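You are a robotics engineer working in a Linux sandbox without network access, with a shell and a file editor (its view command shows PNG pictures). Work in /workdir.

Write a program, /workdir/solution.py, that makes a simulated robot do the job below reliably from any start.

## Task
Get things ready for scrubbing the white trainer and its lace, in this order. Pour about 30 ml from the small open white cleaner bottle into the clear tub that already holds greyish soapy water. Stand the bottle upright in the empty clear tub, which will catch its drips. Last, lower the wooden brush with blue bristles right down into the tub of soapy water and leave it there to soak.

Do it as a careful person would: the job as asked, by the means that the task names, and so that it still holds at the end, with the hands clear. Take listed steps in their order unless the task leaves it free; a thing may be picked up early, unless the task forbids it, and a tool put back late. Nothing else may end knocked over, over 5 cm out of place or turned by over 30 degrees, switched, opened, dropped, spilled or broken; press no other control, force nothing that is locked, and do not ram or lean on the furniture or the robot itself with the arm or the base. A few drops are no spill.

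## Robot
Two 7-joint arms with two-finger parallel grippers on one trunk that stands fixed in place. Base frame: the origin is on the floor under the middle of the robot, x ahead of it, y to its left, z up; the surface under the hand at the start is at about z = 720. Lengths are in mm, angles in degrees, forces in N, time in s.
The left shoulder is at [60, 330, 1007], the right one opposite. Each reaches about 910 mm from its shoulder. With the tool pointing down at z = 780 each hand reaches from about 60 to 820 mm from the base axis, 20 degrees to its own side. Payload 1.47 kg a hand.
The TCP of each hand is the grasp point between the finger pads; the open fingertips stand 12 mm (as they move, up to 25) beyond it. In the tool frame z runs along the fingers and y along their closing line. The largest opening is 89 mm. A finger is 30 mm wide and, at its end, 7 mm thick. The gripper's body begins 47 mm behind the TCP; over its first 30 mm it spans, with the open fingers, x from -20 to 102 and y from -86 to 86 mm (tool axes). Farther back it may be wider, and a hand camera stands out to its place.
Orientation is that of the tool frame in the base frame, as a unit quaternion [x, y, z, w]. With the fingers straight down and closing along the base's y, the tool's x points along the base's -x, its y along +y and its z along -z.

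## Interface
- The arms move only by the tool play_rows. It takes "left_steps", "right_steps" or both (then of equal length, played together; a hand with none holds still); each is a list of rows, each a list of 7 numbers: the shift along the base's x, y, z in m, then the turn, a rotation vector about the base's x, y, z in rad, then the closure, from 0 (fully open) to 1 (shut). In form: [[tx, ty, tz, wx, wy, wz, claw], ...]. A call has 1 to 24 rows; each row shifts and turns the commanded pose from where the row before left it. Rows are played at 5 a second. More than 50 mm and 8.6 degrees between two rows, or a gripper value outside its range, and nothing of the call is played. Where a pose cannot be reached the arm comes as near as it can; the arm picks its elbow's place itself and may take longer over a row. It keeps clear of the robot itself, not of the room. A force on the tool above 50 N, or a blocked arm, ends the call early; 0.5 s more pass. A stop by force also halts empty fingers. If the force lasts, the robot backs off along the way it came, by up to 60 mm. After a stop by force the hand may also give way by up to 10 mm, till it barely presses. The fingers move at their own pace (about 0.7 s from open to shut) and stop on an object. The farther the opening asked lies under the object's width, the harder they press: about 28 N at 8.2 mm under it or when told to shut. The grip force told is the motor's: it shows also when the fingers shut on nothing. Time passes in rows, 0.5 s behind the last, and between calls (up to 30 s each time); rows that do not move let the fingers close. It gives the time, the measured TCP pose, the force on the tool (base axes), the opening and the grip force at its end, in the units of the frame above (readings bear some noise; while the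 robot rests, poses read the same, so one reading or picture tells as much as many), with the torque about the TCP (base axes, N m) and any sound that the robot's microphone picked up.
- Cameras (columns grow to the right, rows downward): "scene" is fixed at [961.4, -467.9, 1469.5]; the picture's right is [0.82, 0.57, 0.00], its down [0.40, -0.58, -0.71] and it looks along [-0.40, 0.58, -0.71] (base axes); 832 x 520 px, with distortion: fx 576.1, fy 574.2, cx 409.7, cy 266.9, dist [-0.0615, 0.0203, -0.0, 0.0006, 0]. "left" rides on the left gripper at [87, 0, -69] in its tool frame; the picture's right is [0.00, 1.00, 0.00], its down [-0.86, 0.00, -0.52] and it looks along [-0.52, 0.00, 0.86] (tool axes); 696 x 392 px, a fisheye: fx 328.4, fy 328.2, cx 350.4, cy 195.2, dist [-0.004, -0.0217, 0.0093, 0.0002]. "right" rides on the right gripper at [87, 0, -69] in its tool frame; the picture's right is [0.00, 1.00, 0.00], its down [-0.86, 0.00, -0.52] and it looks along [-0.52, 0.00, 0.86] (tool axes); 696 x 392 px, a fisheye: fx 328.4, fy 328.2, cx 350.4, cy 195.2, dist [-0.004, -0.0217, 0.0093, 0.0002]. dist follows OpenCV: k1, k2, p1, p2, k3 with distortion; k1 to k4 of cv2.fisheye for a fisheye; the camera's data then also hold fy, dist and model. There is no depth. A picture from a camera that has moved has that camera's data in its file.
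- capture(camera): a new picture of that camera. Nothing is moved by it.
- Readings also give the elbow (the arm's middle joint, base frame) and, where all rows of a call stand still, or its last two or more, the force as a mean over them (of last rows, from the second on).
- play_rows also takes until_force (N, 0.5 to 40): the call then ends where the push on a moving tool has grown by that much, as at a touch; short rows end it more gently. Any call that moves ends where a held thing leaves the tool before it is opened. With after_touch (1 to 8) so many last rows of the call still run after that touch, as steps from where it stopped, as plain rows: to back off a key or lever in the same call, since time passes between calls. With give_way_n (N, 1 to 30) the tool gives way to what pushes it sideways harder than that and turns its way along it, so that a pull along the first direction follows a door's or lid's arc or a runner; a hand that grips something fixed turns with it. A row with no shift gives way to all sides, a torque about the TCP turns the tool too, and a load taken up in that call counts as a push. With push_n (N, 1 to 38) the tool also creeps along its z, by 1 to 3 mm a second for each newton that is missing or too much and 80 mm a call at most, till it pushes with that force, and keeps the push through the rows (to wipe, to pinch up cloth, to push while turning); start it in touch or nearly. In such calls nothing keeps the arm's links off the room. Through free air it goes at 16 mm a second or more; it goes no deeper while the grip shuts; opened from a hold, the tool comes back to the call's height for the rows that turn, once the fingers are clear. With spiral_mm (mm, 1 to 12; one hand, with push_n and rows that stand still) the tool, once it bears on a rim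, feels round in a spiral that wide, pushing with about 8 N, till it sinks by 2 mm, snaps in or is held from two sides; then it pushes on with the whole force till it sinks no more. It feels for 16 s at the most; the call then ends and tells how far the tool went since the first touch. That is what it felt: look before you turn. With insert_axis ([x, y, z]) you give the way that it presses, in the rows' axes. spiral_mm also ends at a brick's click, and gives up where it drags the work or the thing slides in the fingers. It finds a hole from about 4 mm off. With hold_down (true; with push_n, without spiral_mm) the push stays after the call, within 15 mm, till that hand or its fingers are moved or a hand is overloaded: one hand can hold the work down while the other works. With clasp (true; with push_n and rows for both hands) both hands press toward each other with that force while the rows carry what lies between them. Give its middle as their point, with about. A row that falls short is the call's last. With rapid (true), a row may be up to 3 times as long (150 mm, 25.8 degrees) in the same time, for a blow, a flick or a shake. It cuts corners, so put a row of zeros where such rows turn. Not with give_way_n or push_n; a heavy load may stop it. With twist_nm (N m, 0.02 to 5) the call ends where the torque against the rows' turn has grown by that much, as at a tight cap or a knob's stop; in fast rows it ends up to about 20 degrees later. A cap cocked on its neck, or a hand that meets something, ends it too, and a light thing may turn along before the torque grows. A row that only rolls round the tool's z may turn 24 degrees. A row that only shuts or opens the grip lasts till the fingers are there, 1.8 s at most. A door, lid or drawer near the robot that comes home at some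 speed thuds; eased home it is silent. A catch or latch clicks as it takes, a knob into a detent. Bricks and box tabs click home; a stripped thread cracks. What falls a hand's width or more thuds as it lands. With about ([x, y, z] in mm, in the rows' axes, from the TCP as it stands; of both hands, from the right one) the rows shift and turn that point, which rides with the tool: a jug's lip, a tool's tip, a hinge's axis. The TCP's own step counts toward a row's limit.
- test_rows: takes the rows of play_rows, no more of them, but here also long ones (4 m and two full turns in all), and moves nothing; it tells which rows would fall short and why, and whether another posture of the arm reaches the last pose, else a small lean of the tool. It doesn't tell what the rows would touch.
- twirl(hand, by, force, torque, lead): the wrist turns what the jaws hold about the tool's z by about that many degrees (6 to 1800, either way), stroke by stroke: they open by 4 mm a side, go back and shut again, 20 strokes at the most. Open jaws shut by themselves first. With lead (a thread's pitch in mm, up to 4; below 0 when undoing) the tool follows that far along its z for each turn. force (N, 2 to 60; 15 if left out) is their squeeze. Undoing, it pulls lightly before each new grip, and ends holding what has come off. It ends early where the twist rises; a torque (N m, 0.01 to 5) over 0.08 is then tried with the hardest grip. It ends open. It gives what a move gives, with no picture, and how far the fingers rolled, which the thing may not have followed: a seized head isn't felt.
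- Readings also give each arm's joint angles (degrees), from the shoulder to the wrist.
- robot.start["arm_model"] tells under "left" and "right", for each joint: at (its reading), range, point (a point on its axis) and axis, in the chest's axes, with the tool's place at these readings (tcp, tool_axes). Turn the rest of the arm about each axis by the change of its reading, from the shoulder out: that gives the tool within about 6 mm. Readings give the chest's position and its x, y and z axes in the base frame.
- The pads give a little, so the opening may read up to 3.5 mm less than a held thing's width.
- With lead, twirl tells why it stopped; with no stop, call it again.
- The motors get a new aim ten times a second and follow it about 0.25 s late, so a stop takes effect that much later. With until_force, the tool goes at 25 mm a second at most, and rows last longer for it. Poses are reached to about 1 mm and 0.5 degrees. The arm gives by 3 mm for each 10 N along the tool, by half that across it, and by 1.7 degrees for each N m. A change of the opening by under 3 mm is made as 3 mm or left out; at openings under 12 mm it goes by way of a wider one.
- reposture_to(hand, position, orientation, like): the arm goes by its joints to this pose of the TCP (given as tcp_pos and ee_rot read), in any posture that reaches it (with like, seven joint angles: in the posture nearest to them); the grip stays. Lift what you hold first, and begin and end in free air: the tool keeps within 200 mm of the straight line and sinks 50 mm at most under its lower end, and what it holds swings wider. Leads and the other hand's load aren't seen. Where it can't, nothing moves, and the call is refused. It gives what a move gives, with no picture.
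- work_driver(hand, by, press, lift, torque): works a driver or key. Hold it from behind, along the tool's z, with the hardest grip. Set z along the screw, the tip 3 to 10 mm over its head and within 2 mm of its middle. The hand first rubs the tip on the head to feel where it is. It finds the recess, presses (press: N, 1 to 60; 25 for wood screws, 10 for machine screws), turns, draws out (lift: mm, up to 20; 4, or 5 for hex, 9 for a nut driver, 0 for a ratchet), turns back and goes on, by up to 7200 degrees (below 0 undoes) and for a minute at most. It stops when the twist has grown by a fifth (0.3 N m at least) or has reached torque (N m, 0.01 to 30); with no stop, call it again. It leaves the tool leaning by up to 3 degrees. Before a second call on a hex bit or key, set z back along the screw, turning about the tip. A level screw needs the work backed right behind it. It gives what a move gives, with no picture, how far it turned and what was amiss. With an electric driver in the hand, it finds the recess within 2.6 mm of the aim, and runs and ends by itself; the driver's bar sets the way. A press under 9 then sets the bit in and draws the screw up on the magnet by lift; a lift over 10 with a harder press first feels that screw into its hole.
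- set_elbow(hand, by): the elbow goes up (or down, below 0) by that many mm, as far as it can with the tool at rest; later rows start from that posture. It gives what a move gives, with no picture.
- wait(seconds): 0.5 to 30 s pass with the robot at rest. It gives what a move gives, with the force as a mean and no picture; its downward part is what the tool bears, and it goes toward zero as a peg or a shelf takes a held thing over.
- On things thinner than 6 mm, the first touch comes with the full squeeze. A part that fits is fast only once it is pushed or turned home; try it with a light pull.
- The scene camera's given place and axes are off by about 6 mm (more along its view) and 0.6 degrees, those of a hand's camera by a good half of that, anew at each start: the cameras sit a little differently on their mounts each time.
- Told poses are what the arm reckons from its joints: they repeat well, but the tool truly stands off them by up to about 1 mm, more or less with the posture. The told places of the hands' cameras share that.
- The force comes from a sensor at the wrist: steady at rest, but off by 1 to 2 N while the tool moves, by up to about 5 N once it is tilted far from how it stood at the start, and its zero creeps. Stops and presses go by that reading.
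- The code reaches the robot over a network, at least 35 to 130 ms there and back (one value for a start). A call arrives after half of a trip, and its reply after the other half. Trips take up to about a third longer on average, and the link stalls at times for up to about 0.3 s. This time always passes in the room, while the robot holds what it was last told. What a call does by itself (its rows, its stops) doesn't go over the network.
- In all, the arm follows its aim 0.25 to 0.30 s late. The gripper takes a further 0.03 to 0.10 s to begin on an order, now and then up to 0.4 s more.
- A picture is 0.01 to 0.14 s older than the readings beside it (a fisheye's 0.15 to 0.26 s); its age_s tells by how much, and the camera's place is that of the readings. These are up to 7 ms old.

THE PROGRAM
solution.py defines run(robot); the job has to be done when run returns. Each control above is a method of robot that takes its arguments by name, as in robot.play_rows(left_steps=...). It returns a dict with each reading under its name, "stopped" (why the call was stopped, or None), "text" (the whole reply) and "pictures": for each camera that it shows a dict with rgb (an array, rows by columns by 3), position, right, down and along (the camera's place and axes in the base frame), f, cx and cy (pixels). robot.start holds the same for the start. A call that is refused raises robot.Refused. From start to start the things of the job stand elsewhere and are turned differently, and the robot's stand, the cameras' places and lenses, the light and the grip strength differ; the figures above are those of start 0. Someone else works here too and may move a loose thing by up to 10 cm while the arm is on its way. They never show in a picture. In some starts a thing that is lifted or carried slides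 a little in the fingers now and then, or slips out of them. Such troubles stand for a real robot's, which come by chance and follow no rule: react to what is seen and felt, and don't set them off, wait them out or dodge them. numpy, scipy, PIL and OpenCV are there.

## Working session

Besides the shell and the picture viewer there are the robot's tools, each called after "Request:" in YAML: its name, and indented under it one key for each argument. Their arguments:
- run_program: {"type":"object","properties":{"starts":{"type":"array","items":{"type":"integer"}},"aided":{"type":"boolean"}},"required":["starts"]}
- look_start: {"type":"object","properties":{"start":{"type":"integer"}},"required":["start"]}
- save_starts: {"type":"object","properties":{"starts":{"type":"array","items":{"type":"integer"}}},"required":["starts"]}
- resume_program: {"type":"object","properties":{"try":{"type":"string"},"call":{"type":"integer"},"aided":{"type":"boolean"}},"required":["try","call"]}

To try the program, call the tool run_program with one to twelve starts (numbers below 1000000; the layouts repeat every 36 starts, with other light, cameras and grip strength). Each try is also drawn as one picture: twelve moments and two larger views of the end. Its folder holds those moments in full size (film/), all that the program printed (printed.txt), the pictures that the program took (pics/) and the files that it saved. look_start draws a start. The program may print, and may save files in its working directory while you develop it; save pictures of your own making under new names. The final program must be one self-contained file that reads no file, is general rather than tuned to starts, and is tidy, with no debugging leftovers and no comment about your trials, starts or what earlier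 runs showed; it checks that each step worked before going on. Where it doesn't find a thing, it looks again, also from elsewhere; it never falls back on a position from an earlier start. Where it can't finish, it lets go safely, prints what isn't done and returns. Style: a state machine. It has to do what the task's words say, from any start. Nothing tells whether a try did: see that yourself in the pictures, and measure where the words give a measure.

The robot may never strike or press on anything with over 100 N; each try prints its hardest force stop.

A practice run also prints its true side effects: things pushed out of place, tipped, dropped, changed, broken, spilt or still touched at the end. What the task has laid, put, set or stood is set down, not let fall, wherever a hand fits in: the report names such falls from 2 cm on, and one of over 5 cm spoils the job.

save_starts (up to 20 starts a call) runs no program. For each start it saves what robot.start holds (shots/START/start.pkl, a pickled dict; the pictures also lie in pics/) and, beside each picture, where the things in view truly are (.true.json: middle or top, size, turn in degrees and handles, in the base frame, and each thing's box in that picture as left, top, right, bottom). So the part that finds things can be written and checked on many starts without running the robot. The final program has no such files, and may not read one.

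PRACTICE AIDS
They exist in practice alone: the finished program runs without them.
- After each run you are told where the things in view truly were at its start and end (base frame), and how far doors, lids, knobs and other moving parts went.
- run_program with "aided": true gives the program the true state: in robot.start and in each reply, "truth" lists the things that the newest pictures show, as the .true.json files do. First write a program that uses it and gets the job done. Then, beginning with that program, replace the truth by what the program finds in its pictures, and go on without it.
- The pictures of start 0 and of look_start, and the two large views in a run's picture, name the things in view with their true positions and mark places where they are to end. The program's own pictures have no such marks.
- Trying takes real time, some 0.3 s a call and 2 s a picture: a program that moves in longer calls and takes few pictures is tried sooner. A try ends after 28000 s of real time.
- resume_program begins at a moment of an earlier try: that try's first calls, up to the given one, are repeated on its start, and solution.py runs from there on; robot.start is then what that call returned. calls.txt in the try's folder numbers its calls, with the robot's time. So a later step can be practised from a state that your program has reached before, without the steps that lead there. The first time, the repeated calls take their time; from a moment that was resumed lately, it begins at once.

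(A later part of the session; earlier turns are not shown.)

Request:
run_program:
  starts: [1023,1024,1025,1026,1027,1028,1029,1030,1031,1032,1033,1034]

```text
start 1023: the program ran to its end; ended at 516 s after 307 calls; force stops 0; side effects: none; picture: runs/025_start1023/film.png
truly, at the start (base frame, mm): white cleaner bottle middle [924.0, 141.0, 777.0], turned -74.0 degrees; right plastic tub middle [625.0, 114.0, 751.0], turned 77.0 degrees; left plastic tub middle [650.0, -60.0, 751.0], turned -90.0 degrees; blue scrubbing brush middle [824.0, 250.0, 737.0], turned -89.0 degrees; purple toothbrush middle [574.0, 261.0, 728.0], turned 40.0 degrees; black suede brush middle [630.0, 359.0, 730.0], turned -20.0 degrees
truly, at the end (base frame, mm): white cleaner bottle middle [648.0, -52.0, 781.0], turned -105.0 degrees; right plastic tub middle [622.0, 112.0, 751.0], turned 77.0 degrees; left plastic tub middle [650.0, -60.0, 751.0], turned -90.0 degrees; blue scrubbing brush middle [616.0, 115.0, 741.0], turned 2.0 degrees; white shoelace middle [555.0, 529.0, 735.0]; purple toothbrush middle [574.0, 261.0, 728.0], turned 40.0 degrees; black suede brush middle [630.0, 359.0, 730.0], turned -20.0 degrees; red cloth middle [740.0, 454.0, 733.0], its own corners [[571.0, 459.0, 743.0], [752.0, 444.0, 725.0], [831.0, 537.0, 723.0], [788.0, 463.0, 773.0]], 45% lying open; unlaced white trainer middle [680.0, 586.0, 773.0], turned -138.0 degrees; sponge middle [730.0, -230.0, 736.0]
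truly, parts that move: spray bottle trigger turns from 0 (shut) to 20 (open) degrees: -0 at the start, -0 to -0 on the way, -0 at the end; small spray bottle trigger turns from 0 (shut) to 20 (open) degrees: -0 at the start, -0 to -0 on the way, -0 at the end
take_bottle: the bottle has slid too far down
take_bottle: the bottle has slid too far down
take_bottle: the bottle has slid too far down
take_bottle: the held thing has slipped
take_bottle: the bottle has slid too far down
Done: about 32 ml poured, the bottle stands in the empty tub, the brush soaks.

start 1024: the program ran to its end; ended at 275 s after 160 calls; force stops 0; side effects: none; picture: runs/025_start1024/film.png
truly, at the start (base frame, mm): white cleaner bottle middle [759.0, -49.0, 777.0], turned 45.0 degrees; right plastic tub middle [594.0, 15.0, 751.0], turned 95.0 degrees; left plastic tub middle [700.0, -160.0, 751.0], turned -90.0 degrees; blue scrubbing brush middle [866.0, 137.0, 737.0], turned 106.0 degrees; purple toothbrush middle [624.0, 161.0, 728.0], turned 40.0 degrees; black suede brush middle [680.0, 259.0, 730.0], turned -20.0 degrees
truly, at the end (base frame, mm): white cleaner bottle middle [701.0, -159.0, 781.0], turned 69.0 degrees; right plastic tub middle [593.0, 16.0, 751.0], turned 95.0 degrees; left plastic tub middle [700.0, -160.0, 751.0], turned -90.0 degrees; blue scrubbing brush middle [593.0, 21.0, 741.0], turned -175.0 degrees; white shoelace middle [605.0, 429.0, 735.0]; unlaced white trainer middle [730.0, 486.0, 773.0], turned -138.0 degrees; black suede brush middle [680.0, 259.0, 730.0], turned -20.0 degrees; purple toothbrush middle [624.0, 161.0, 728.0], turned 40.0 degrees; sponge middle [780.0, -330.0, 736.0]; red cloth middle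 [789.0, 354.0, 733.0], its own corners [[621.0, 359.0, 743.0], [802.0, 344.0, 725.0], [881.0, 437.0, 723.0], [838.0, 363.0, 773.0]], 45% lying open
truly, parts that move: spray bottle trigger turns from 0 (shut) to 20 (open) degrees: -0 at the start, -0 to -0 on the way, -0 at the end
take_brush: the hand met something beside the brush
Done: about 30 ml poured, the bottle stands in the empty tub, the brush soaks.

start 1025: the program ran to its end; ended at 192 s after 118 calls; force stops 0; side effects: none; picture: runs/025_start1025/film.png
truly, at the start (base frame, mm): white cleaner bottle middle [776.0, -107.0, 777.0], turned 130.0 degrees; right plastic tub middle [580.0, 10.0, 751.0], turned 0.0 degrees; left plastic tub middle [650.0, -160.0, 751.0], turned -90.0 degrees; blue scrubbing brush middle [699.0, 167.0, 737.0], turned -97.0 degrees; purple toothbrush middle [574.0, 162.0, 728.0], turned 40.0 degrees
truly, at the end (base frame, mm): white cleaner bottle middle [648.0, -160.0, 781.0], turned 127.0 degrees; right plastic tub middle [581.0, 10.0, 751.0], turned 0.0 degrees; left plastic tub middle [650.0, -160.0, 751.0], turned -90.0 degrees; blue scrubbing brush middle [585.0, 15.0, 741.0], turned -91.0 degrees; white shoelace middle [555.0, 430.0, 735.0]; unlaced white trainer middle [680.0, 486.0, 773.0], turned -138.0 degrees; black suede brush middle [630.0, 259.0, 730.0], turned -20.0 degrees; sponge middle [730.0, -330.0, 736.0]; purple toothbrush middle [574.0, 162.0, 728.0], turned 40.0 degrees; red cloth middle [739.0, 354.0, 733.0], its own corners [[571.0, 359.0, 743.0], [752.0, 344.0, 725.0], [830.0, 437.0, 723.0], [788.0, 363.0, 773.0]], 45% lying open
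truly, parts that move: spray bottle trigger turns from 0 (shut) to 20 (open) degrees: -0 at the start, -0 to -0 on the way, -0 at the end
Done: about 31 ml poured, the bottle stands in the empty tub, the brush soaks.

start 1026: the program ran to its end; ended at 186 s after 105 calls; force stops 0; side effects: none; picture: runs/025_start1026/film.png
truly, at the start (base frame, mm): white cleaner bottle middle [917.0, 123.0, 777.0], turned 135.0 degrees; right plastic tub middle [580.0, 10.0, 751.0], turned 0.0 degrees; left plastic tub middle [630.0, -178.0, 751.0], turned -80.0 degrees; blue scrubbing brush middle [744.0, 107.0, 737.0], turned -158.0 degrees; purple toothbrush middle [574.0, 162.0, 728.0], turned 40.0 degrees; black suede brush middle [630.0, 259.0, 730.0], turned -20.0 degrees; white shoelace middle [555.0, 430.0, 735.0]
truly, at the end (base frame, mm): white cleaner bottle middle [634.0, -181.0, 781.0], turned 106.0 degrees; right plastic tub middle [580.0, 10.0, 751.0], turned 0.0 degrees; left plastic tub middle [630.0, -178.0, 751.0], turned -80.0 degrees; blue scrubbing brush middle [580.0, 9.0, 741.0], turned 90.0 degrees; white shoelace middle [555.0, 430.0, 735.0]; unlaced white trainer middle [680.0, 486.0, 773.0], turned -138.0 degrees; black suede brush middle [630.0, 259.0, 730.0], turned -20.0 degrees; sponge middle [730.0, -330.0, 736.0]; purple toothbrush middle [574.0, 162.0, 728.0], turned 40.0 degrees; red cloth middle [739.0, 354.0, 733.0], its own corners [[571.0, 359.0, 743.0], [752.0, 344.0, 725.0], [830.0, 437.0, 723.0], [788.0, 363.0, 773.0]], 45% lying open
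truly, parts that move: spray bottle trigger turns from 0 (shut) to 20 (open) degrees: -0 at the start, -0 to -0 on the way, -0 at the end
Done: about 29 ml poured, the bottle stands in the empty tub, the brush soaks.

start 1027: the program ran to its end; ended at 171 s after 105 calls; force stops 0; side effects: none; picture: runs/025_start1027/film.png
truly, at the start (base frame, mm): white cleaner bottle middle [903.0, 88.0, 777.0], turned 53.0 degrees; right plastic tub middle [580.0, 10.0, 751.0], turned 0.0 degrees; left plastic tub middle [650.0, -160.0, 751.0], turned -90.0 degrees; blue scrubbing brush middle [787.0, 185.0, 737.0], turned -40.0 degrees; purple toothbrush middle [574.0, 161.0, 728.0], turned 40.0 degrees; black suede brush middle [630.0, 259.0, 730.0], turned -20.0 degrees; white shoelace middle [555.0, 429.0, 735.0]
truly, at the end (base frame, mm): white cleaner bottle middle [649.0, -157.0, 781.0], turned 31.0 degrees; right plastic tub middle [580.0, 10.0, 751.0], turned 0.0 degrees; left plastic tub middle [650.0, -160.0, 751.0], turned -90.0 degrees; blue scrubbing brush middle [583.0, 13.0, 741.0], turned -91.0 degrees; white shoelace middle [555.0, 429.0, 735.0]; unlaced white trainer middle [680.0, 486.0, 773.0], turned -138.0 degrees; black suede brush middle [630.0, 259.0, 730.0], turned -20.0 degrees; sponge middle [730.0, -330.0, 736.0]; purple toothbrush middle [574.0, 161.0, 728.0], turned 40.0 degrees; red cloth middle [739.0, 354.0, 733.0], its own corners [[571.0, 359.0, 743.0], [752.0, 344.0, 725.0], [831.0, 437.0, 723.0], [788.0, 363.0, 773.0]], 45% lying open
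truly, parts that move: spray bottle trigger turns from 0 (shut) to 20 (open) degrees: -0 at the start, -0 to -0 on the way, -0 at the end
Done: about 30 ml poured, the bottle stands in the empty tub, the brush soaks.

start 1028: the program ran to its end; ended at 1074 s after 644 calls; force stops 0; side effects: none; picture: runs/025_start1028/film.png
truly, at the start (base frame, mm): white cleaner bottle middle [805.0, -235.0, 777.0], turned -66.0 degrees; right plastic tub middle [582.0, -54.0, 751.0], turned 75.0 degrees; left plastic tub middle [650.0, -210.0, 751.0], turned -90.0 degrees; blue scrubbing brush middle [772.0, 51.0, 737.0], turned -8.0 degrees; purple toothbrush middle [574.0, 111.0, 728.0], turned 40.0 degrees; black suede brush middle [630.0, 209.0, 730.0], turned -20.0 degrees
truly, at the end (base frame, mm): white cleaner bottle middle [804.0, -261.0, 777.0], turned -67.0 degrees; right plastic tub middle [582.0, -54.0, 751.0], turned 75.0 degrees; left plastic tub middle [650.0, -210.0, 751.0], turned -90.0 degrees; blue scrubbing brush middle [772.0, 51.0, 737.0], turned -8.0 degrees; white shoelace middle [555.0, 379.0, 735.0]; unlaced white trainer middle [680.0, 436.0, 773.0], turned -138.0 degrees; sponge middle [730.0, -380.0, 736.0]; black suede brush middle [630.0, 209.0, 730.0], turned -20.0 degrees; red cloth middle [739.0, 304.0, 733.0], its own corners [[571.0, 309.0, 743.0], [752.0, 294.0, 725.0], [830.0, 387.0, 723.0], [788.0, 313.0, 773.0]], 45% lying open; purple toothbrush middle [574.0, 111.0, 728.0], turned 40.0 degrees
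truly, parts that move: spray bottle trigger turns from 0 (shut) to 20 (open) degrees: -0 at the start, -0 to -0 on the way, -0 at the end; small spray bottle trigger turns from 0 (shut) to 20 (open) degrees: -0 at the start, -0 to -0 on the way, -0 at the end
stand_bottle: the tub is not seen
stand_bottle: the tub is not seen
stand_bottle: the tub is not seen
stand_bottle: the tub is not seen
stand_bottle: the tub is not seen
stand_bottle: the tub is not seen
stand_bottle: the tub is not seen
stand_bottle: the tub is not seen
stand_bottle: the tub is not seen
stand_bottle: the tub is not seen
stand_bottle: the tub is not seen
stand_bottle: the tub is not seen
Not done: standing the bottle in the empty tub; putting the brush in the soapy water

start 1029: the program ran to its end; ended at 180 s after 106 calls; force stops 0; side effects: none; picture: runs/025_start1029/film.png
truly, at the start (base frame, mm): white cleaner bottle middle [758.0, -9.0, 777.0], turned -81.0 degrees; right plastic tub middle [617.0, 0.0, 751.0], turned 1.0 degrees; left plastic tub middle [650.0, -160.0, 751.0], turned -90.0 degrees; blue scrubbing brush middle [771.0, 91.0, 737.0], turned -170.0 degrees; purple toothbrush middle [574.0, 161.0, 728.0], turned 40.0 degrees; black suede brush middle [630.0, 259.0, 730.0], turned -20.0 degrees; white shoelace middle [555.0, 429.0, 735.0]
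truly, at the end (base frame, mm): white cleaner bottle middle [656.0, -159.0, 781.0], turned -91.0 degrees; right plastic tub middle [618.0, 0.0, 751.0], turned 1.0 degrees; left plastic tub middle [650.0, -160.0, 751.0], turned -90.0 degrees; blue scrubbing brush middle [623.0, 8.0, 741.0], turned 91.0 degrees; white shoelace middle [555.0, 429.0, 735.0]; unlaced white trainer middle [680.0, 486.0, 773.0], turned -138.0 degrees; black suede brush middle [630.0, 259.0, 730.0], turned -20.0 degrees; sponge middle [730.0, -330.0, 736.0]; purple toothbrush middle [574.0, 161.0, 728.0], turned 40.0 degrees; red cloth middle [739.0, 354.0, 733.0], its own corners [[571.0, 359.0, 743.0], [752.0, 344.0, 725.0], [831.0, 437.0, 723.0], [788.0, 363.0, 773.0]], 45% lying open
truly, parts that move: spray bottle trigger turns from 0 (shut) to 20 (open) degrees: -0 at the start, -0 to -0 on the way, -0 at the end
Done: about 31 ml poured, the bottle stands in the empty tub, the brush soaks.

start 1030: the program ran to its end; ended at 230 s after 137 calls; force stops 0; side effects: none; picture: runs/025_start1030/film.png
truly, at the start (base frame, mm): white cleaner bottle middle [807.0, -87.0, 777.0], turned -172.0 degrees; right plastic tub middle [630.0, 10.0, 751.0], turned 0.0 degrees; left plastic tub middle [662.0, -169.0, 751.0], turned 87.0 degrees; blue scrubbing brush middle [839.0, 153.0, 737.0], turned 111.0 degrees; purple toothbrush middle [624.0, 161.0, 728.0], turned 40.0 degrees; black suede brush middle [680.0, 259.0, 730.0], turned -20.0 degrees
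truly, at the end (base frame, mm): white cleaner bottle middle [666.0, -168.0, 781.0], turned -169.0 degrees; right plastic tub middle [630.0, 10.0, 751.0], turned 0.0 degrees; left plastic tub middle [662.0, -169.0, 751.0], turned 87.0 degrees; blue scrubbing brush middle [631.0, 11.0, 741.0], turned 90.0 degrees; white shoelace middle [605.0, 429.0, 735.0]; unlaced white trainer middle [730.0, 486.0, 773.0], turned -138.0 degrees; black suede brush middle [680.0, 259.0, 730.0], turned -20.0 degrees; purple toothbrush middle [624.0, 161.0, 728.0], turned 40.0 degrees; sponge middle [780.0, -330.0, 736.0]; red cloth middle [789.0, 354.0, 733.0], its own corners [[621.0, 359.0, 743.0], [802.0, 344.0, 725.0], [881.0, 437.0, 723.0], [838.0, 363.0, 773.0]], 45% lying open
truly, parts that move: spray bottle trigger turns from 0 (shut) to 20 (open) degrees: -0 at the start, -0 to -0 on the way, -0 at the end
take_brush: the hand met something beside the brush
Done: about 31 ml poured, the bottle stands in the empty tub, the brush soaks.

start 1031: the program ran to its end; ended at 171 s after 105 calls; force stops 0; side effects: none; picture: runs/025_start1031/film.png
truly, at the start (base frame, mm): white cleaner bottle middle [858.0, 24.0, 777.0], turned 4.0 degrees; right plastic tub middle [580.0, 10.0, 751.0], turned 0.0 degrees; left plastic tub middle [678.0, -167.0, 751.0], turned -81.0 degrees; blue scrubbing brush middle [804.0, 205.0, 737.0], turned -159.0 degrees; purple toothbrush middle [574.0, 161.0, 728.0], turned 40.0 degrees; black suede brush middle [630.0, 259.0, 730.0], turned -20.0 degrees; sponge middle [730.0, -330.0, 736.0]; white shoelace middle [555.0, 429.0, 735.0]
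truly, at the end (base frame, mm): white cleaner bottle middle [673.0, -165.0, 781.0], turned -7.0 degrees; right plastic tub middle [580.0, 10.0, 751.0], turned 0.0 degrees; left plastic tub middle [678.0, -167.0, 751.0], turned -81.0 degrees; blue scrubbing brush middle [581.0, 14.0, 741.0], turned 90.0 degrees; white shoelace middle [555.0, 429.0, 735.0]; unlaced white trainer middle [680.0, 486.0, 773.0], turned -138.0 degrees; black suede brush middle [630.0, 259.0, 730.0], turned -20.0 degrees; sponge middle [730.0, -330.0, 736.0]; purple toothbrush middle [574.0, 161.0, 728.0], turned 40.0 degrees; red cloth middle [739.0, 354.0, 733.0], its own corners [[571.0, 359.0, 743.0], [752.0, 344.0, 725.0], [831.0, 437.0, 723.0], [788.0, 363.0, 773.0]], 45% lying open
truly, parts that move: spray bottle trigger turns from 0 (shut) to 20 (open) degrees: -0 at the start, -0 to -0 on the way, -0 at the end
Done: about 31 ml poured, the bottle stands in the empty tub, the brush soaks.

start 1032: the program ran to its end; ended at 177 s after 106 calls; force stops 0; side effects: none; picture: runs/025_start1032/film.png
truly, at the start (base frame, mm): white cleaner bottle middle [820.0, -9.0, 777.0], turned 110.0 degrees; right plastic tub middle [580.0, 60.0, 751.0], turned 0.0 degrees; left plastic tub middle [650.0, -110.0, 751.0], turned -90.0 degrees; blue scrubbing brush middle [761.0, 128.0, 737.0], turned 120.0 degrees; purple toothbrush middle [574.0, 211.0, 728.0], turned 40.0 degrees; black suede brush middle [630.0, 309.0, 730.0], turned -20.0 degrees; white shoelace middle [555.0, 479.0, 735.0]; sponge middle [730.0, -280.0, 736.0]
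truly, at the end (base frame, mm): white cleaner bottle middle [649.0, -108.0, 781.0], turned 106.0 degrees; right plastic tub middle [580.0, 60.0, 751.0], turned 0.0 degrees; left plastic tub middle [650.0, -110.0, 751.0], turned -90.0 degrees; blue scrubbing brush middle [582.0, 60.0, 741.0], turned 90.0 degrees; white shoelace middle [555.0, 479.0, 735.0]; black suede brush middle [630.0, 309.0, 730.0], turned -20.0 degrees; purple toothbrush middle [574.0, 211.0, 728.0], turned 40.0 degrees; unlaced white trainer middle [680.0, 536.0, 773.0], turned -138.0 degrees; red cloth middle [739.0, 404.0, 733.0], its own corners [[571.0, 409.0, 743.0], [752.0, 394.0, 725.0], [831.0, 487.0, 723.0], [788.0, 413.0, 773.0]], 45% lying open; sponge middle [730.0, -280.0, 736.0]
truly, parts that move: spray bottle trigger turns from 0 (shut) to 20 (open) degrees: -0 at the start, -0 to -0 on the way, -0 at the end
Done: about 31 ml poured, the bottle stands in the empty tub, the brush soaks.

start 1033: the program ran to its end; ended at 176 s after 105 calls; force stops 0; side effects: none; picture: runs/025_start1033/film.png
truly, at the start (base frame, mm): white cleaner bottle middle [907.0, 178.0, 777.0], turned 87.0 degrees; right plastic tub middle [580.0, 10.0, 751.0], turned 0.0 degrees; left plastic tub middle [706.0, -175.0, 751.0], turned -6.0 degrees; blue scrubbing brush middle [810.0, 153.0, 737.0], turned 86.0 degrees; purple toothbrush middle [574.0, 161.0, 728.0], turned 40.0 degrees; black suede brush middle [630.0, 259.0, 730.0], turned -20.0 degrees; white shoelace middle [555.0, 429.0, 735.0]
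truly, at the end (base frame, mm): white cleaner bottle middle [707.0, -170.0, 781.0], turned 60.0 degrees; right plastic tub middle [580.0, 10.0, 751.0], turned 0.0 degrees; left plastic tub middle [706.0, -175.0, 751.0], turned -6.0 degrees; blue scrubbing brush middle [583.0, 18.0, 741.0], turned 89.0 degrees; white shoelace middle [555.0, 429.0, 735.0]; unlaced white trainer middle [680.0, 486.0, 773.0], turned -138.0 degrees; black suede brush middle [630.0, 259.0, 730.0], turned -20.0 degrees; sponge middle [730.0, -330.0, 736.0]; purple toothbrush middle [574.0, 161.0, 728.0], turned 40.0 degrees; red cloth middle [739.0, 354.0, 733.0], its own corners [[571.0, 359.0, 743.0], [752.0, 344.0, 725.0], [831.0, 437.0, 723.0], [788.0, 363.0, 773.0]], 45% lying open
truly, parts that move: spray bottle trigger turns from 0 (shut) to 20 (open) degrees: -0 at the start, -0 to -0 on the way, -0 at the end
Done: about 31 ml poured, the bottle stands in the empty tub, the brush soaks.

start 1034: the program ran to its end; ended at 174 s after 106 calls; force stops 0; side effects: none; picture: runs/025_start1034/film.png
truly, at the start (base frame, mm): white cleaner bottle middle [856.0, 130.0, 777.0], turned -16.0 degrees; right plastic tub middle [630.0, -40.0, 751.0], turned 0.0 degrees; left plastic tub middle [687.0, -228.0, 751.0], turned 109.0 degrees; blue scrubbing brush middle [775.0, 97.0, 737.0], turned 98.0 degrees
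truly, at the end (base frame, mm): white cleaner bottle middle [693.0, -236.0, 781.0], turned -43.0 degrees; right plastic tub middle [630.0, -40.0, 751.0], turned 0.0 degrees; left plastic tub middle [687.0, -228.0, 751.0], turned 109.0 degrees; blue scrubbing brush middle [631.0, -43.0, 741.0], turned 89.0 degrees; white shoelace middle [605.0, 379.0, 735.0]; unlaced white trainer middle [730.0, 436.0, 773.0], turned -138.0 degrees; black suede brush middle [680.0, 209.0, 730.0], turned -20.0 degrees; sponge middle [780.0, -380.0, 736.0]
truly, parts that move: spray bottle trigger turns from 0 (shut) to 20 (open) degrees: -0 at the start, -0 to -0 on the way, -0 at the end
Done: about 30 ml poured, the bottle stands in the empty tub, the brush soaks.
```

View /workdir/runs/025_start1028/film.png

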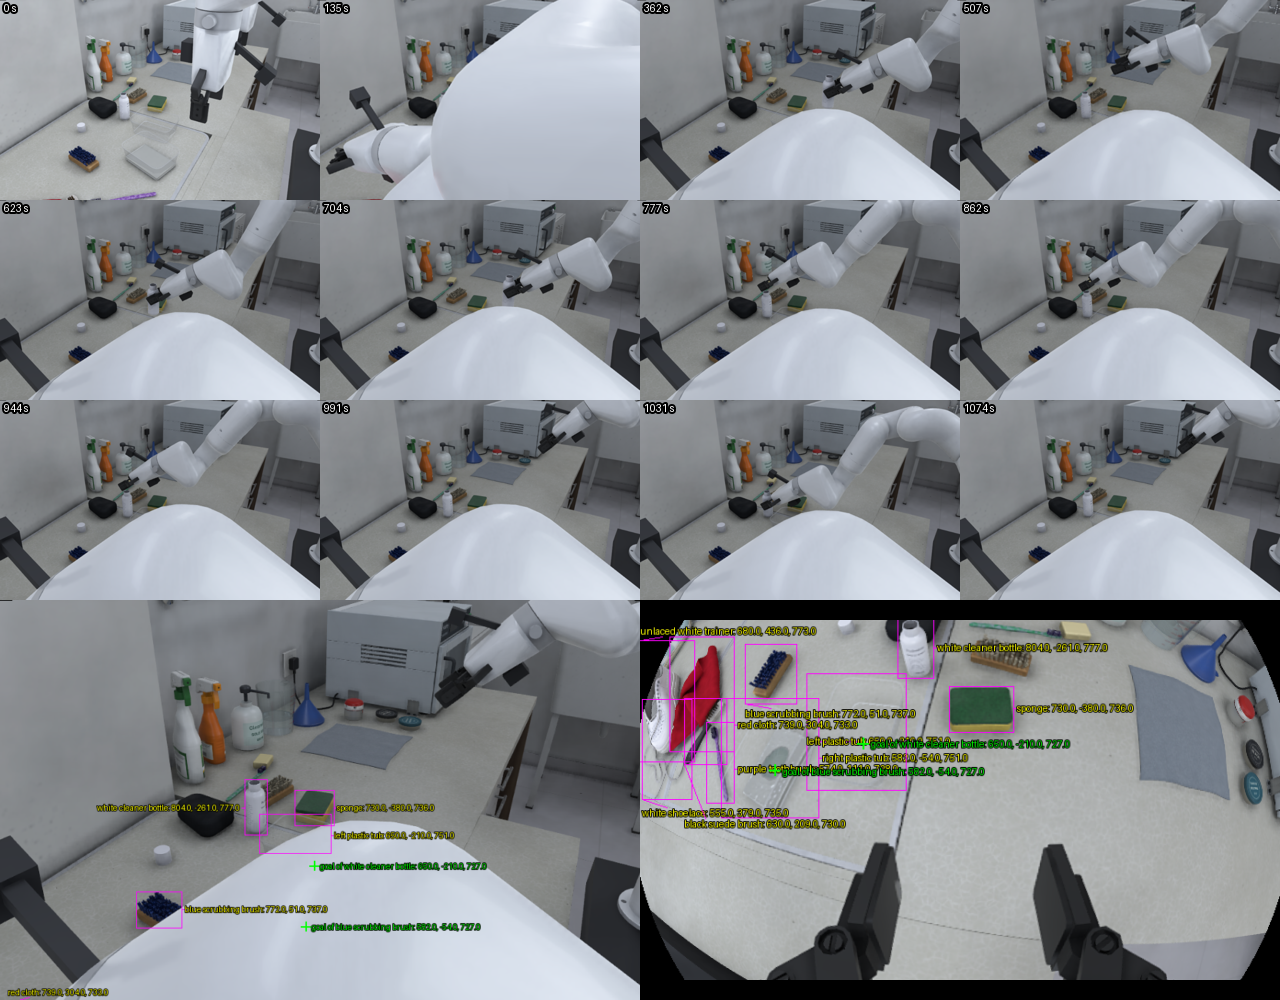

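```bash
cd /workdir && cat src/d_job.py
```

```text
# ---------------------------------------------------------------- grips

BrushGrip = namedtuple("BrushGrip", "position rotation lean offset opening")
TUB_LEAN = 21
# The tilts at which the bottle stops running, and the ml that it then still holds.
STOP_TILTS = np.array([76.0, 88.0, 92.8, 96.0, 100.0, 106.0])
STOP_CONTENTS = np.array([70.0, 41.5, 25.0, 16.3, 7.0, 0.0])


def plan_bottle_grip(arm, bottle, tubs, setback):
    """Pose of a side grip on the standing bottle that is within reach and clear of the tubs.

    The hand stays about setback mm short of the bottle's axis, so that its camera looks into the mouth aslant.
    """
    outline = gripper_outline(72)
    best_cost, best = np.inf, None
    for swing, pitch, short in itertools.product(range(-45, 46, 15), (35, 32, 30), range(0, 19, 2)):
        yaw = arm.yaw_to(bottle) + swing
        rotation = facing(yaw, pitch)
        position = at_height(bottle, TABLE + BOTTLE_GRIP_HEIGHT) - short * heading(yaw)
        clearance = min(tub_clearance(tub, position + outline @ rotation.T) for tub in tubs)
        cost = (abs(swing) / 30 + (35 - pitch) / 5 + ((short + 2 * (35 - pitch) - setback) / 6) ** 2
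                + max(0, 10 - clearance) ** 2 / 10)
        if cost < best_cost and arm.reaches(position, rotation):
            best_cost, best = cost, (position, rotation)
    if best is None:
        raise Trouble("the bottle is out of reach")
    return best


def plan_brush_grip(arm, brush, tubs, bottle, bumps):
    """A grip across the lying brush that is clear of the tubs and the bottle, or None.

    A far brush is reached by leaning the hand along it; one that lies crosswise also needs the fingers to come
    down askew, so that it turns into line as they shut. Grips that lean little enough to enter the tub come first.
    After bumps into something beside the brush, the fingers open less and try its two ends in turn.
    """
    yaw = arm.yaw_to(brush.xy)
    crosswise = fold(brush.yaw - yaw)
    sign = np.sign(crosswise)

    def cost(skew, roll, lean, offset, opening):
        return ((skew / 30) ** 2 + (roll / 9) ** 2 + (lean / 40) ** 2 + (offset / 15) ** 2 + 2.5 * (lean > TUB_LEAN)
                + (72 - opening) / 20)

    def clearance(points):
        above = np.maximum(points[:, 2] - TUB_FLOOR - BOTTLE_HEIGHT, 0)
        beside = np.maximum(np.linalg.norm(points[:, :2] - bottle, axis=1) - BOTTLE_RADIUS, 0)
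        return min(np.hypot(above, beside).min() - 12, *(tub_clearance(tub, points) for tub in tubs))

    offsets, openings = ([25 if bumps % 2 else -25], [58]) if bumps else ([0, 10, 20, -20], [72, 58])
    choices = sorted(itertools.product(range(0, 36, 5), range(0, 13, 3), range(0, 52, 3), offsets, openings),
                     key=lambda choice: cost(*choice))
    for least_clearance, (skew, roll, lean, offset, opening) in itertools.product((5, -6), choices):
        grip_yaw = yaw + crosswise - sign * skew
        rotation = turn(heading(grip_yaw), -sign * roll) @ facing(grip_yaw, 90 - lean)
        opening = min(FULL_OPENING, opening + skew)
        position = at_height(brush.xy, TABLE + 32) - offset * heading(yaw + crosswise) - 16 * rotation[:, 2] * (1, 1, 0)
        if not arm.reaches(position, rotation):
            continue
        outline = np.vstack([gripper_outline(width) for width in (44, opening)]) @ rotation.T
        position[2] = TABLE + 6 - outline[:, 2].min()
        if arm.reaches(position, rotation) and clearance(position + outline) > least_clearance:
            return BrushGrip(position, rotation, lean, offset, opening)
    return None


class HeldBottle:
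    """The bottle in an arm's fingers, in the tool frame, kept up to date from the hand's pictures."""

    def __init__(self, arm, mouth):
        self.arm = arm
        self.axis = arm.rotation.T @ UP
        self.mouth = arm.rotation.T @ (mouth - arm.position)
        self.gauged_mouth = None

    @property
    def pitch(self):
        """The tool's dip that holds the bottle upright."""
        return np.degrees(np.arcsin(-self.axis[2]))

    @property
    def tilt(self):
        return np.degrees(np.arccos(np.clip(self.arm.rotation[2] @ self.axis, -1, 1)))

    def outline(self):
        return np.vstack([ring(self.mouth - depth * self.axis, self.axis, radius, 12)
                          for depth, radius in ((0, 12), (26, BOTTLE_RADIUS), (BOTTLE_HEIGHT, BOTTLE_RADIUS))])

    def spheres(self):
        return [(self.arm.position + self.arm.rotation @ (self.mouth - depth * self.axis), BOTTLE_RADIUS + 2)
                for depth in range(15, 115, 15)]

    def follow(self, view):
        """Find the mouth in the hand's picture, and tell how far it has slid since the bottle was last gauged."""
        position, rotation = self.arm.position, self.arm.rotation
        mouth = find_mouth(view, position + rotation @ self.mouth, rotation @ self.axis)
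        if mouth is None:
            raise Trouble("the bottle's mouth is not seen in the hand")
        self.mouth = rotation.T @ (mouth - position)
        if self.mouth @ self.axis < 26:
            raise Trouble("the bottle has slid too far down")
        return 0.0 if self.gauged_mouth is None else np.linalg.norm(self.mouth - self.gauged_mouth)

    def gauge(self, view):
        """Ml in the upright bottle, or None; also takes up how it has pivoted between the fingers."""
        slide = self.follow(view)
        position, rotation = self.arm.position, self.arm.rotation
        contents, axis = look_into_bottle(view, position + rotation @ self.mouth, rotation @ self.axis, rotation[:, 1],
                                          min(2 + 2 * slide, 20))
        self.axis, self.gauged_mouth = rotation.T @ axis, self.mouth
        return contents

    def standing_pose(self, xy, base):
        """Pose that holds the bottle upright with its foot at a place."""
        rotation = facing(self.arm.yaw_to(xy), self.pitch)
        return at_height(xy, base + BOTTLE_HEIGHT) - rotation @ self.mouth, rotation

    def pouring_pose(self, xy, tilt):
        """Pose that tilts the bottle with its lip over a place, hand and bottle just clear of the tub's rim.

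        It tips nearly sideways, so that a pivot between the fingers hardly changes its tilt; close to the shoulder
        it tips more forward, which bends the wrist less.
        """
        sideways = np.interp(self.arm.distance_to(xy), (440, 590), (58, 80))
        rotation = turn(heading(90 - self.arm.side * sideways), tilt) @ facing(0, self.pitch)
        rotation = turn(UP, self.arm.yaw_to(xy) - bearing(rotation[:, 2])) @ rotation
        axis = rotation @ self.axis
        lip = rotation @ self.mouth - MOUTH_RADIUS * (UP - axis[2] * axis)
        lowest = (np.vstack([self.outline(), gripper_outline(40)]) @ rotation[2]).min()
        wrist = -247 * rotation[2, 2] - 76
        return at_height(xy - lip[:2], max(TUB_RIM + 12 - lowest, TABLE + 75 - wrist)), rotation


def tilt_that_leaves(contents):
    return np.interp(contents, STOP_CONTENTS[::-1], STOP_TILTS[::-1])


def contents_left_by(tilt):
    return np.interp(tilt, STOP_TILTS, STOP_CONTENTS)


# ---------------------------------------------------------------- the job

class Job:
    """The state machine. Each state is a method that returns the next state, or None at the end."""

    TRAVEL_HEIGHT = TABLE + 240
    CARRY_HEIGHT = TABLE + 205
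    MOST_VISITS = 12

    def __init__(self, robot):
        self.link = Link(robot)
        self.arms = [Arm(self.link, name) for name in ("left", "right")]
        self.visits = Counter()
        self.scene_error = np.zeros(3)
        self.bottle = self.brush = self.wet_tub = self.dry_tub = None
        self.held_bottle = self.brush_grip = self.taken_from = None
        self.bumps = []
        self.full_readings = []
        self.last_tilt = self.poured = 0.0
        self.dosed = self.bottle_stands = self.brush_soaks = self.hands_clear = False

    def run(self):
        state = self.survey
        while state and self.visits[self.withdraw] < self.MOST_VISITS:
            if self.visits[state] == self.MOST_VISITS:
                state = self.withdraw
            self.visits[state] += 1
            try:
                state = state()
            except Trouble as trouble:
                print(f"{state.__name__}: {trouble}")
                state = self.withdraw if state == self.withdraw else self.recover
        self.report()

    def next_step(self):
        if not self.bottle_stands:
            return self.take_bottle
        return self.withdraw if self.brush_soaks else self.take_brush

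    def report(self):
        steps = {"pouring the cleaner": self.dosed, "standing the bottle in the empty tub": self.bottle_stands,
                 "putting the brush in the soapy water": self.brush_soaks, "moving the hands clear": self.hands_clear}
        if all(steps.values()):
            print(f"Done: about {self.poured:.0f} ml poured, the bottle stands in the empty tub, the brush soaks.")
        else:
            print("Not done:", "; ".join(step for step, done in steps.items() if not done))

    # ---- looking

    def look(self, *cameras):
        """New views of the named cameras, with the robot at rest."""
        self.link.call("wait", seconds=0.5)
        return [self.view(camera) for camera in cameras]

    def view(self, camera):
        spheres = self.held_bottle.spheres() if self.held_bottle else []
        for arm in self.arms:
            links, gripper = arm.spheres()
            spheres += gripper if arm.name == camera else links + gripper
        picture = self.link.robot.capture(camera=camera)["pictures"][camera]
        return View(picture, spheres, self.scene_error if camera == "scene" else 0)

    def look_here(self):
        return self.look(self.arm.name, "scene")

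    def look_over(self, xy, short, height, pitch):
        """Bring the working hand to stand short of a place, but not so near that the arm winds up, and look."""
        arm = self.arm
        short = min(short, arm.distance_to(xy) - NEAREST_REACH)
        yaw = arm.yaw_to(xy)
        rotation = facing(yaw, pitch)
        position = arm.within_reach(at_height(xy, height) - (short - 20) * heading(yaw), rotation) - 20 * heading(yaw)
        if arm.held_width:
            arm.move(position, rotation)
        else:
            arm.rise_to(self.TRAVEL_HEIGHT)
            arm.swing_to(position, rotation)
        return self.look_here()

    def locate_bottle(self, views):
        """Find the bottle near its last place, and tell how far off that was."""
        last, self.bottle = self.bottle, find_bottle(views, Area(self.bottle, SHIFT_RANGE))
        self.bottle_stands = self.dosed and outline_distance(self.dry_tub, WATER_HALF, self.bottle) < -8
        return np.linalg.norm(self.bottle - last)

    def locate_brush(self, views):
        """Find the brush near its last place, and tell how far its ends were off."""
        last, self.brush = self.brush, find_brush(views, Area(self.brush.xy, SHIFT_RANGE))
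        self.brush_soaks = outline_distance(self.wet_tub, WATER_HALF, self.brush.xy) < -12
        return np.hypot(np.linalg.norm(self.brush.xy - last.xy), fold(self.brush.yaw - last.yaw))

    def wet_tub_stayed(self, views):
        last, self.wet_tub = self.wet_tub, follow_tub(views, self.wet_tub, self.dry_tub)
        return self.wet_tub is last

    def dry_tub_stayed(self, views):
        last, self.dry_tub = self.dry_tub, follow_tub(views, self.dry_tub, self.wet_tub)
        return self.dry_tub is last

    def gauge(self, view):
        """Ml in the held bottle: the median of all levels seen before the pour, or None if none was seen.

        After it, the level and what the last tilt leaves count alike; a shallow rest shows no clean level.
        """
        contents = self.held_bottle.gauge(view)
        if self.last_tilt:
            expected = contents_left_by(self.last_tilt)
            return (expected + (contents or expected)) / 2
        if contents:
            self.full_readings.append(contents)
        return np.median(self.full_readings) if self.full_readings else None

    # ---- moves that several states share

    def choose_arm(self, *places):
        """Take the arm that is nearest to the farthest of the places, and park the other."""
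        self.arm = min(self.arms, key=lambda arm: max(arm.distance_to(xy) - spare for xy, spare in places))
        self.park(*(arm for arm in self.arms if arm is not self.arm))

    def park(self, *arms):
        for arm in arms:
            position = np.array([470.0, arm.side * 400.0, 1040.0])
            if np.linalg.norm(arm.position - position) > 10:
                arm.rise_to(self.TRAVEL_HEIGHT)
                arm.swing_to(position, facing(-arm.side * 10, 45))

    def bring_bottle_to(self, xy):
        """Carry the bottle upright to where the hand sees a tub; give the views and the ml in the bottle."""
        for _ in range(3):
            pitch = self.held_bottle.pitch
            views = self.look_over(xy, 140, self.CARRY_HEIGHT, pitch)
            contents = self.gauge(views[0])
            if abs(self.held_bottle.pitch - pitch) < 2.5:
                return views, contents
        raise Trouble("the bottle keeps turning in the fingers")

    def tilt_bottle(self, tilt, rate):
        """Go to a tilt by rate degrees a row, with the lip over the soapy tub."""
        bottle = self.held_bottle
        tilts = np.linspace(bottle.tilt, tilt, int(abs(tilt - bottle.tilt) / rate) + 2)[1:]
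        poses = [bottle.pouring_pose(self.wet_tub.xy, tilt) for tilt in tilts]
        self.arm.play(poses)
        self.arm.confirm(*poses[-1])

    def choose_brush_grip(self):
        bumps = sum(np.linalg.norm(xy - self.brush.xy) < 15 for xy in self.bumps)
        return plan_brush_grip(self.arm, self.brush, (self.wet_tub, self.dry_tub), self.bottle, bumps)

    def brush_pose(self, place, base):
        """Pose that holds the gripped brush level at a place."""
        grip = self.brush_grip
        rotation = facing(place.yaw, 90 - grip.lean)
        position = at_height(place.xy, base + grip.position[2] - TABLE)
        return position - grip.offset * heading(place.yaw) - 16 * rotation[:, 2] * (1, 1, 0), rotation

    def let_go(self, opening):
        self.held_bottle = None
        self.arm.open_to(opening)
        self.arm.rise_to(TABLE + 165, step=10)

    def put_back(self):
        """Set what is still in the fingers down where it was taken, and let go."""
        arm = self.arm
        if arm.closure == 1 and arm.opening > 10:
            arm.held_width = None
            position, rotation = self.taken_from
            if self.held_bottle:
                if self.held_bottle.tilt > 25:
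                    self.tilt_bottle(0, 4)
                rotation = facing(bearing(rotation[:, 2]), self.held_bottle.pitch)
            if np.linalg.norm(arm.position[:2] - position[:2]) > 25:
                arm.rise_to(self.CARRY_HEIGHT)
                arm.move(arm.within_reach(at_height(position, self.CARRY_HEIGHT), rotation), rotation)
            arm.lower_onto(position, rotation, np.inf)
        self.let_go(max(arm.opening, 58))

    # ---- states

    def survey(self):
        """Find the four things from both hands, each time from somewhat other places."""
        aside = (0, 70, -70)[(self.visits[self.survey] - 1) % 3]
        views = []
        for arm in self.arms:
            arm.rise_to(self.TRAVEL_HEIGHT)
        self.park(*self.arms)
        views += self.look("left", "right")
        self.scene_error = np.zeros(3)
        scene = self.view("scene")
        for ahead, middle, pitch in ((560, -60, 48), (650, 0, 26)):
            for arm in self.arms:
                arm.swing_to(np.array([ahead, middle + aside + arm.side * 175.0, 980.0]), facing(-arm.side * 16, pitch))
            views += self.look("left", "right")
        tubs = find_tubs(views)
        if self.wet_tub:
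            self.wet_tub, self.dry_tub = sorted(tubs, key=lambda tub: tub.xy @ (self.dry_tub.xy - self.wet_tub.xy))
        else:
            self.wet_tub, self.dry_tub = wet_then_dry(views, tubs)
        self.scene_error = camera_error(scene, tubs)
        self.bottle, self.brush = find_bottle(views, BENCH), find_brush(views, BENCH)
        self.locate_bottle(views)
        self.locate_brush(views)
        return self.next_step()

    def take_bottle(self):
        """Grip the bottle from the side and lift it."""
        self.choose_arm((self.bottle, 50), (self.wet_tub.xy, 0), (self.dry_tub.xy, 0))
        arm, tubs = self.arm, (self.wet_tub, self.dry_tub)
        setback = 7 if self.visits[self.take_bottle] % 2 else 11
        arm.open_to(72)
        self.locate_bottle(self.look_over(self.bottle, 70, self.TRAVEL_HEIGHT, 32))
        for _ in range(4):
            position, rotation = plan_bottle_grip(arm, self.bottle, tubs, setback)
            arm.rise_to(position[2] + 85)
            arm.move(position + 85 * UP, rotation)
            if self.locate_bottle(self.look_here()) > 12:
                continue
            position, rotation = plan_bottle_grip(arm, self.bottle, tubs, setback)
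            arm.move(position + 70 * UP, rotation)
            if arm.move(position, rotation, step=5, touch=6):
                raise Trouble("the hand met something beside the bottle")
            arm.confirm(position, rotation, 10)
            views = self.look_here()
            mouth = find_mouth(views[0], at_height(self.bottle, TABLE + BOTTLE_HEIGHT), UP)
            if mouth is not None and np.linalg.norm(mouth[:2] - self.bottle) < 10:
                break
            self.locate_bottle(views)
        else:
            raise Trouble("the bottle does not stay put")
        self.taken_from = arm.position, arm.rotation
        arm.shut_on(34, 44)
        self.held_bottle = HeldBottle(arm, mouth)
        self.gauge(self.look(arm.name)[0])
        arm.rise_to(self.CARRY_HEIGHT, step=12)
        self.gauge(self.look(arm.name)[0])
        return self.stand_bottle if self.dosed else self.pour

    def pour(self):
        """Gauge the bottle; while the dose is short, tilt it just so far that the missing part runs out.

        A top-up goes beyond the dose's own tilt by a bounded step, so that one wrong reading cannot empty the bottle.
        """
        bottle = self.held_bottle
        views, contents = self.bring_bottle_to(self.wet_tub.xy)
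        if contents is None:
            raise Trouble("the cleaner's level is not seen")
        full = np.median(self.full_readings)
        self.poured = full - contents
        held_back = contents - contents_left_by(self.last_tilt) if self.last_tilt else 0.0
        tilt = tilt_that_leaves(full - DOSE_ML - min(held_back, 7))
        if self.poured > DOSE_ML - 4 or contents < 3 or tilt < self.last_tilt + 0.5:
            self.dosed = True
            return self.stand_bottle
        if not self.wet_tub_stayed(views):
            return self.pour
        self.arm.move(*bottle.pouring_pose(self.wet_tub.xy, 0))
        self.tilt_bottle(tilt_that_leaves(contents) - 18, 4)
        views, tub = self.look_here(), self.wet_tub
        if bottle.follow(views[0]) < 3 and follow_tub(views, tub, self.dry_tub) is tub:
            self.tilt_bottle(tilt, 1.5)
            self.link.call("wait", seconds=6)
            self.last_tilt = tilt
        self.tilt_bottle(0, 4)
        return self.pour

    def stand_bottle(self):
        """Set the bottle down in the middle of the empty tub and let go."""
        arm, bottle = self.arm, self.held_bottle
        views, _ = self.bring_bottle_to(self.dry_tub.xy)
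        if not self.dry_tub_stayed(views):
            return self.stand_bottle
        hover = bottle.standing_pose(self.dry_tub.xy, TUB_RIM + 25)
        arm.move(*hover)
        arm.confirm(*hover)
        views = self.look_here()
        ready = bottle.follow(views[0]) < 3 and self.dry_tub_stayed(views)
        if not (ready and arm.lower_onto(*bottle.standing_pose(self.dry_tub.xy, TUB_FLOOR), 15)):
            arm.rise_to(self.CARRY_HEIGHT)
            return self.stand_bottle
        self.bottle = self.dry_tub.xy
        self.let_go(58)
        views = self.look_here()
        self.dry_tub_stayed(views)
        self.locate_bottle(views)
        if not self.bottle_stands:
            raise Trouble("the bottle does not stand in the empty tub")
        return self.next_step()

    def take_brush(self):
        """Grip the brush across its back and lift it."""
        self.choose_arm((self.brush.xy, 0), (self.wet_tub.xy, 0))
        arm = self.arm
        self.locate_brush(self.look_over(self.brush.xy, 70, self.TRAVEL_HEIGHT, 45))
        for _ in range(4):
            grip = self.choose_brush_grip()
            if grip is None:
                return self.drag_brush
            arm.open_to(grip.opening)
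            hover = arm.within_reach(grip.position + 85 * UP, grip.rotation)
            arm.move(hover, grip.rotation)
            if self.locate_brush(self.look_here()) > 14:
                continue
            grip = self.choose_brush_grip() or grip
            arm.open_to(grip.opening)
            arm.move(arm.within_reach(grip.position + 45 * UP, grip.rotation), grip.rotation, step=15)
            if arm.move(grip.position, grip.rotation, step=4, touch=6) and arm.position[2] > grip.position[2] + 6:
                self.bumps.append(self.brush.xy)
                raise Trouble("the hand met something beside the brush")
            arm.confirm(grip.position, grip.rotation, 10)
            if self.locate_brush(self.look_here()) < 12:
                break
            arm.rise_to(hover[2])
        else:
            raise Trouble("the brush does not stay put")
        self.taken_from, self.brush_grip = (arm.position, arm.rotation), grip
        arm.shut_on(30, 50)
        arm.rise_to(arm.position[2] + 50, step=10)
        return self.soak_brush if grip.lean <= TUB_LEAN else self.fetch_brush

    def drag_brush(self):
        """Press the shut fingertips on a brush that lies too far off to grip, and draw it nearer."""
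        arm = self.arm
        yaw = arm.yaw_to(self.brush.xy)
        rotation = facing(yaw, 35)
        fingertip = rotation @ (-15, 0, fingertip_reach(0))
        position = arm.within_reach(at_height(self.brush.xy, TABLE + BRUSH_HEIGHT) - fingertip, rotation)
        if outline_distance(self.brush, BRUSH_HALF, position + fingertip) > -4:
            raise Trouble("the brush is out of reach")
        arm.open_to(0.0)
        arm.move(arm.within_reach(position + 40 * UP, rotation), rotation)
        if arm.move(position - 16 * UP, rotation, step=3, touch=3):
            pull = -70 * heading(yaw)
            arm.move(arm.position + pull - 2 * UP, step=6)
            self.brush = Place(self.brush.xy + pull[:2], self.brush.yaw)
        arm.rise_to(TABLE + 130, step=15)
        return self.take_brush

    def fetch_brush(self):
        """Lay a far brush down nearer and in line with the arm, where it can be gripped more steeply."""
        arm = self.arm
        yaw = arm.yaw_to(self.brush.xy)
        spot = Place(self.brush.xy - max(0, arm.distance_to(self.brush.xy) - 775) * heading(yaw)[:2], yaw)
        position, rotation = self.brush_pose(spot, TABLE)
        arm.move(position + 45 * UP, rotation, step=15)
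        if not arm.lower_onto(position, rotation, 30):
            raise Trouble("the brush does not come to rest on the table")
        self.brush = spot
        self.let_go(70)
        return self.take_brush

    def soak_brush(self):
        """Lower the brush to the floor of the soapy tub and let go."""
        arm = self.arm
        arm.rise_to(TABLE + 170)
        yaw = arm.yaw_to(self.wet_tub.xy)
        place = Place(self.wet_tub.xy, yaw + fold(self.wet_tub.yaw - yaw))
        for height in (TUB_RIM + 90, TUB_RIM + 25):
            hover = self.brush_pose(place, height)
            arm.move(*hover)
            arm.confirm(*hover)
            if not self.wet_tub_stayed(self.look_here()):
                return self.soak_brush
        if not arm.lower_onto(*self.brush_pose(place, TUB_FLOOR), 30):
            return self.soak_brush
        self.brush = place
        self.let_go(arm.opening + 8)
        views = self.look_here()
        self.wet_tub_stayed(views)
        self.locate_brush(views)
        if not self.brush_soaks:
            raise Trouble("the brush does not lie in the soapy tub")
        return self.next_step()

    def recover(self):
        """Put back whatever is still in the fingers, and look at everything anew."""
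        self.put_back()
        return self.survey

    def withdraw(self):
        """The last state, whether the job is done or given up: empty the hand and move both hands clear."""
        self.put_back()
        self.park(*self.arms)
        self.hands_clear = True


def run(robot):
    Job(robot).run()
```

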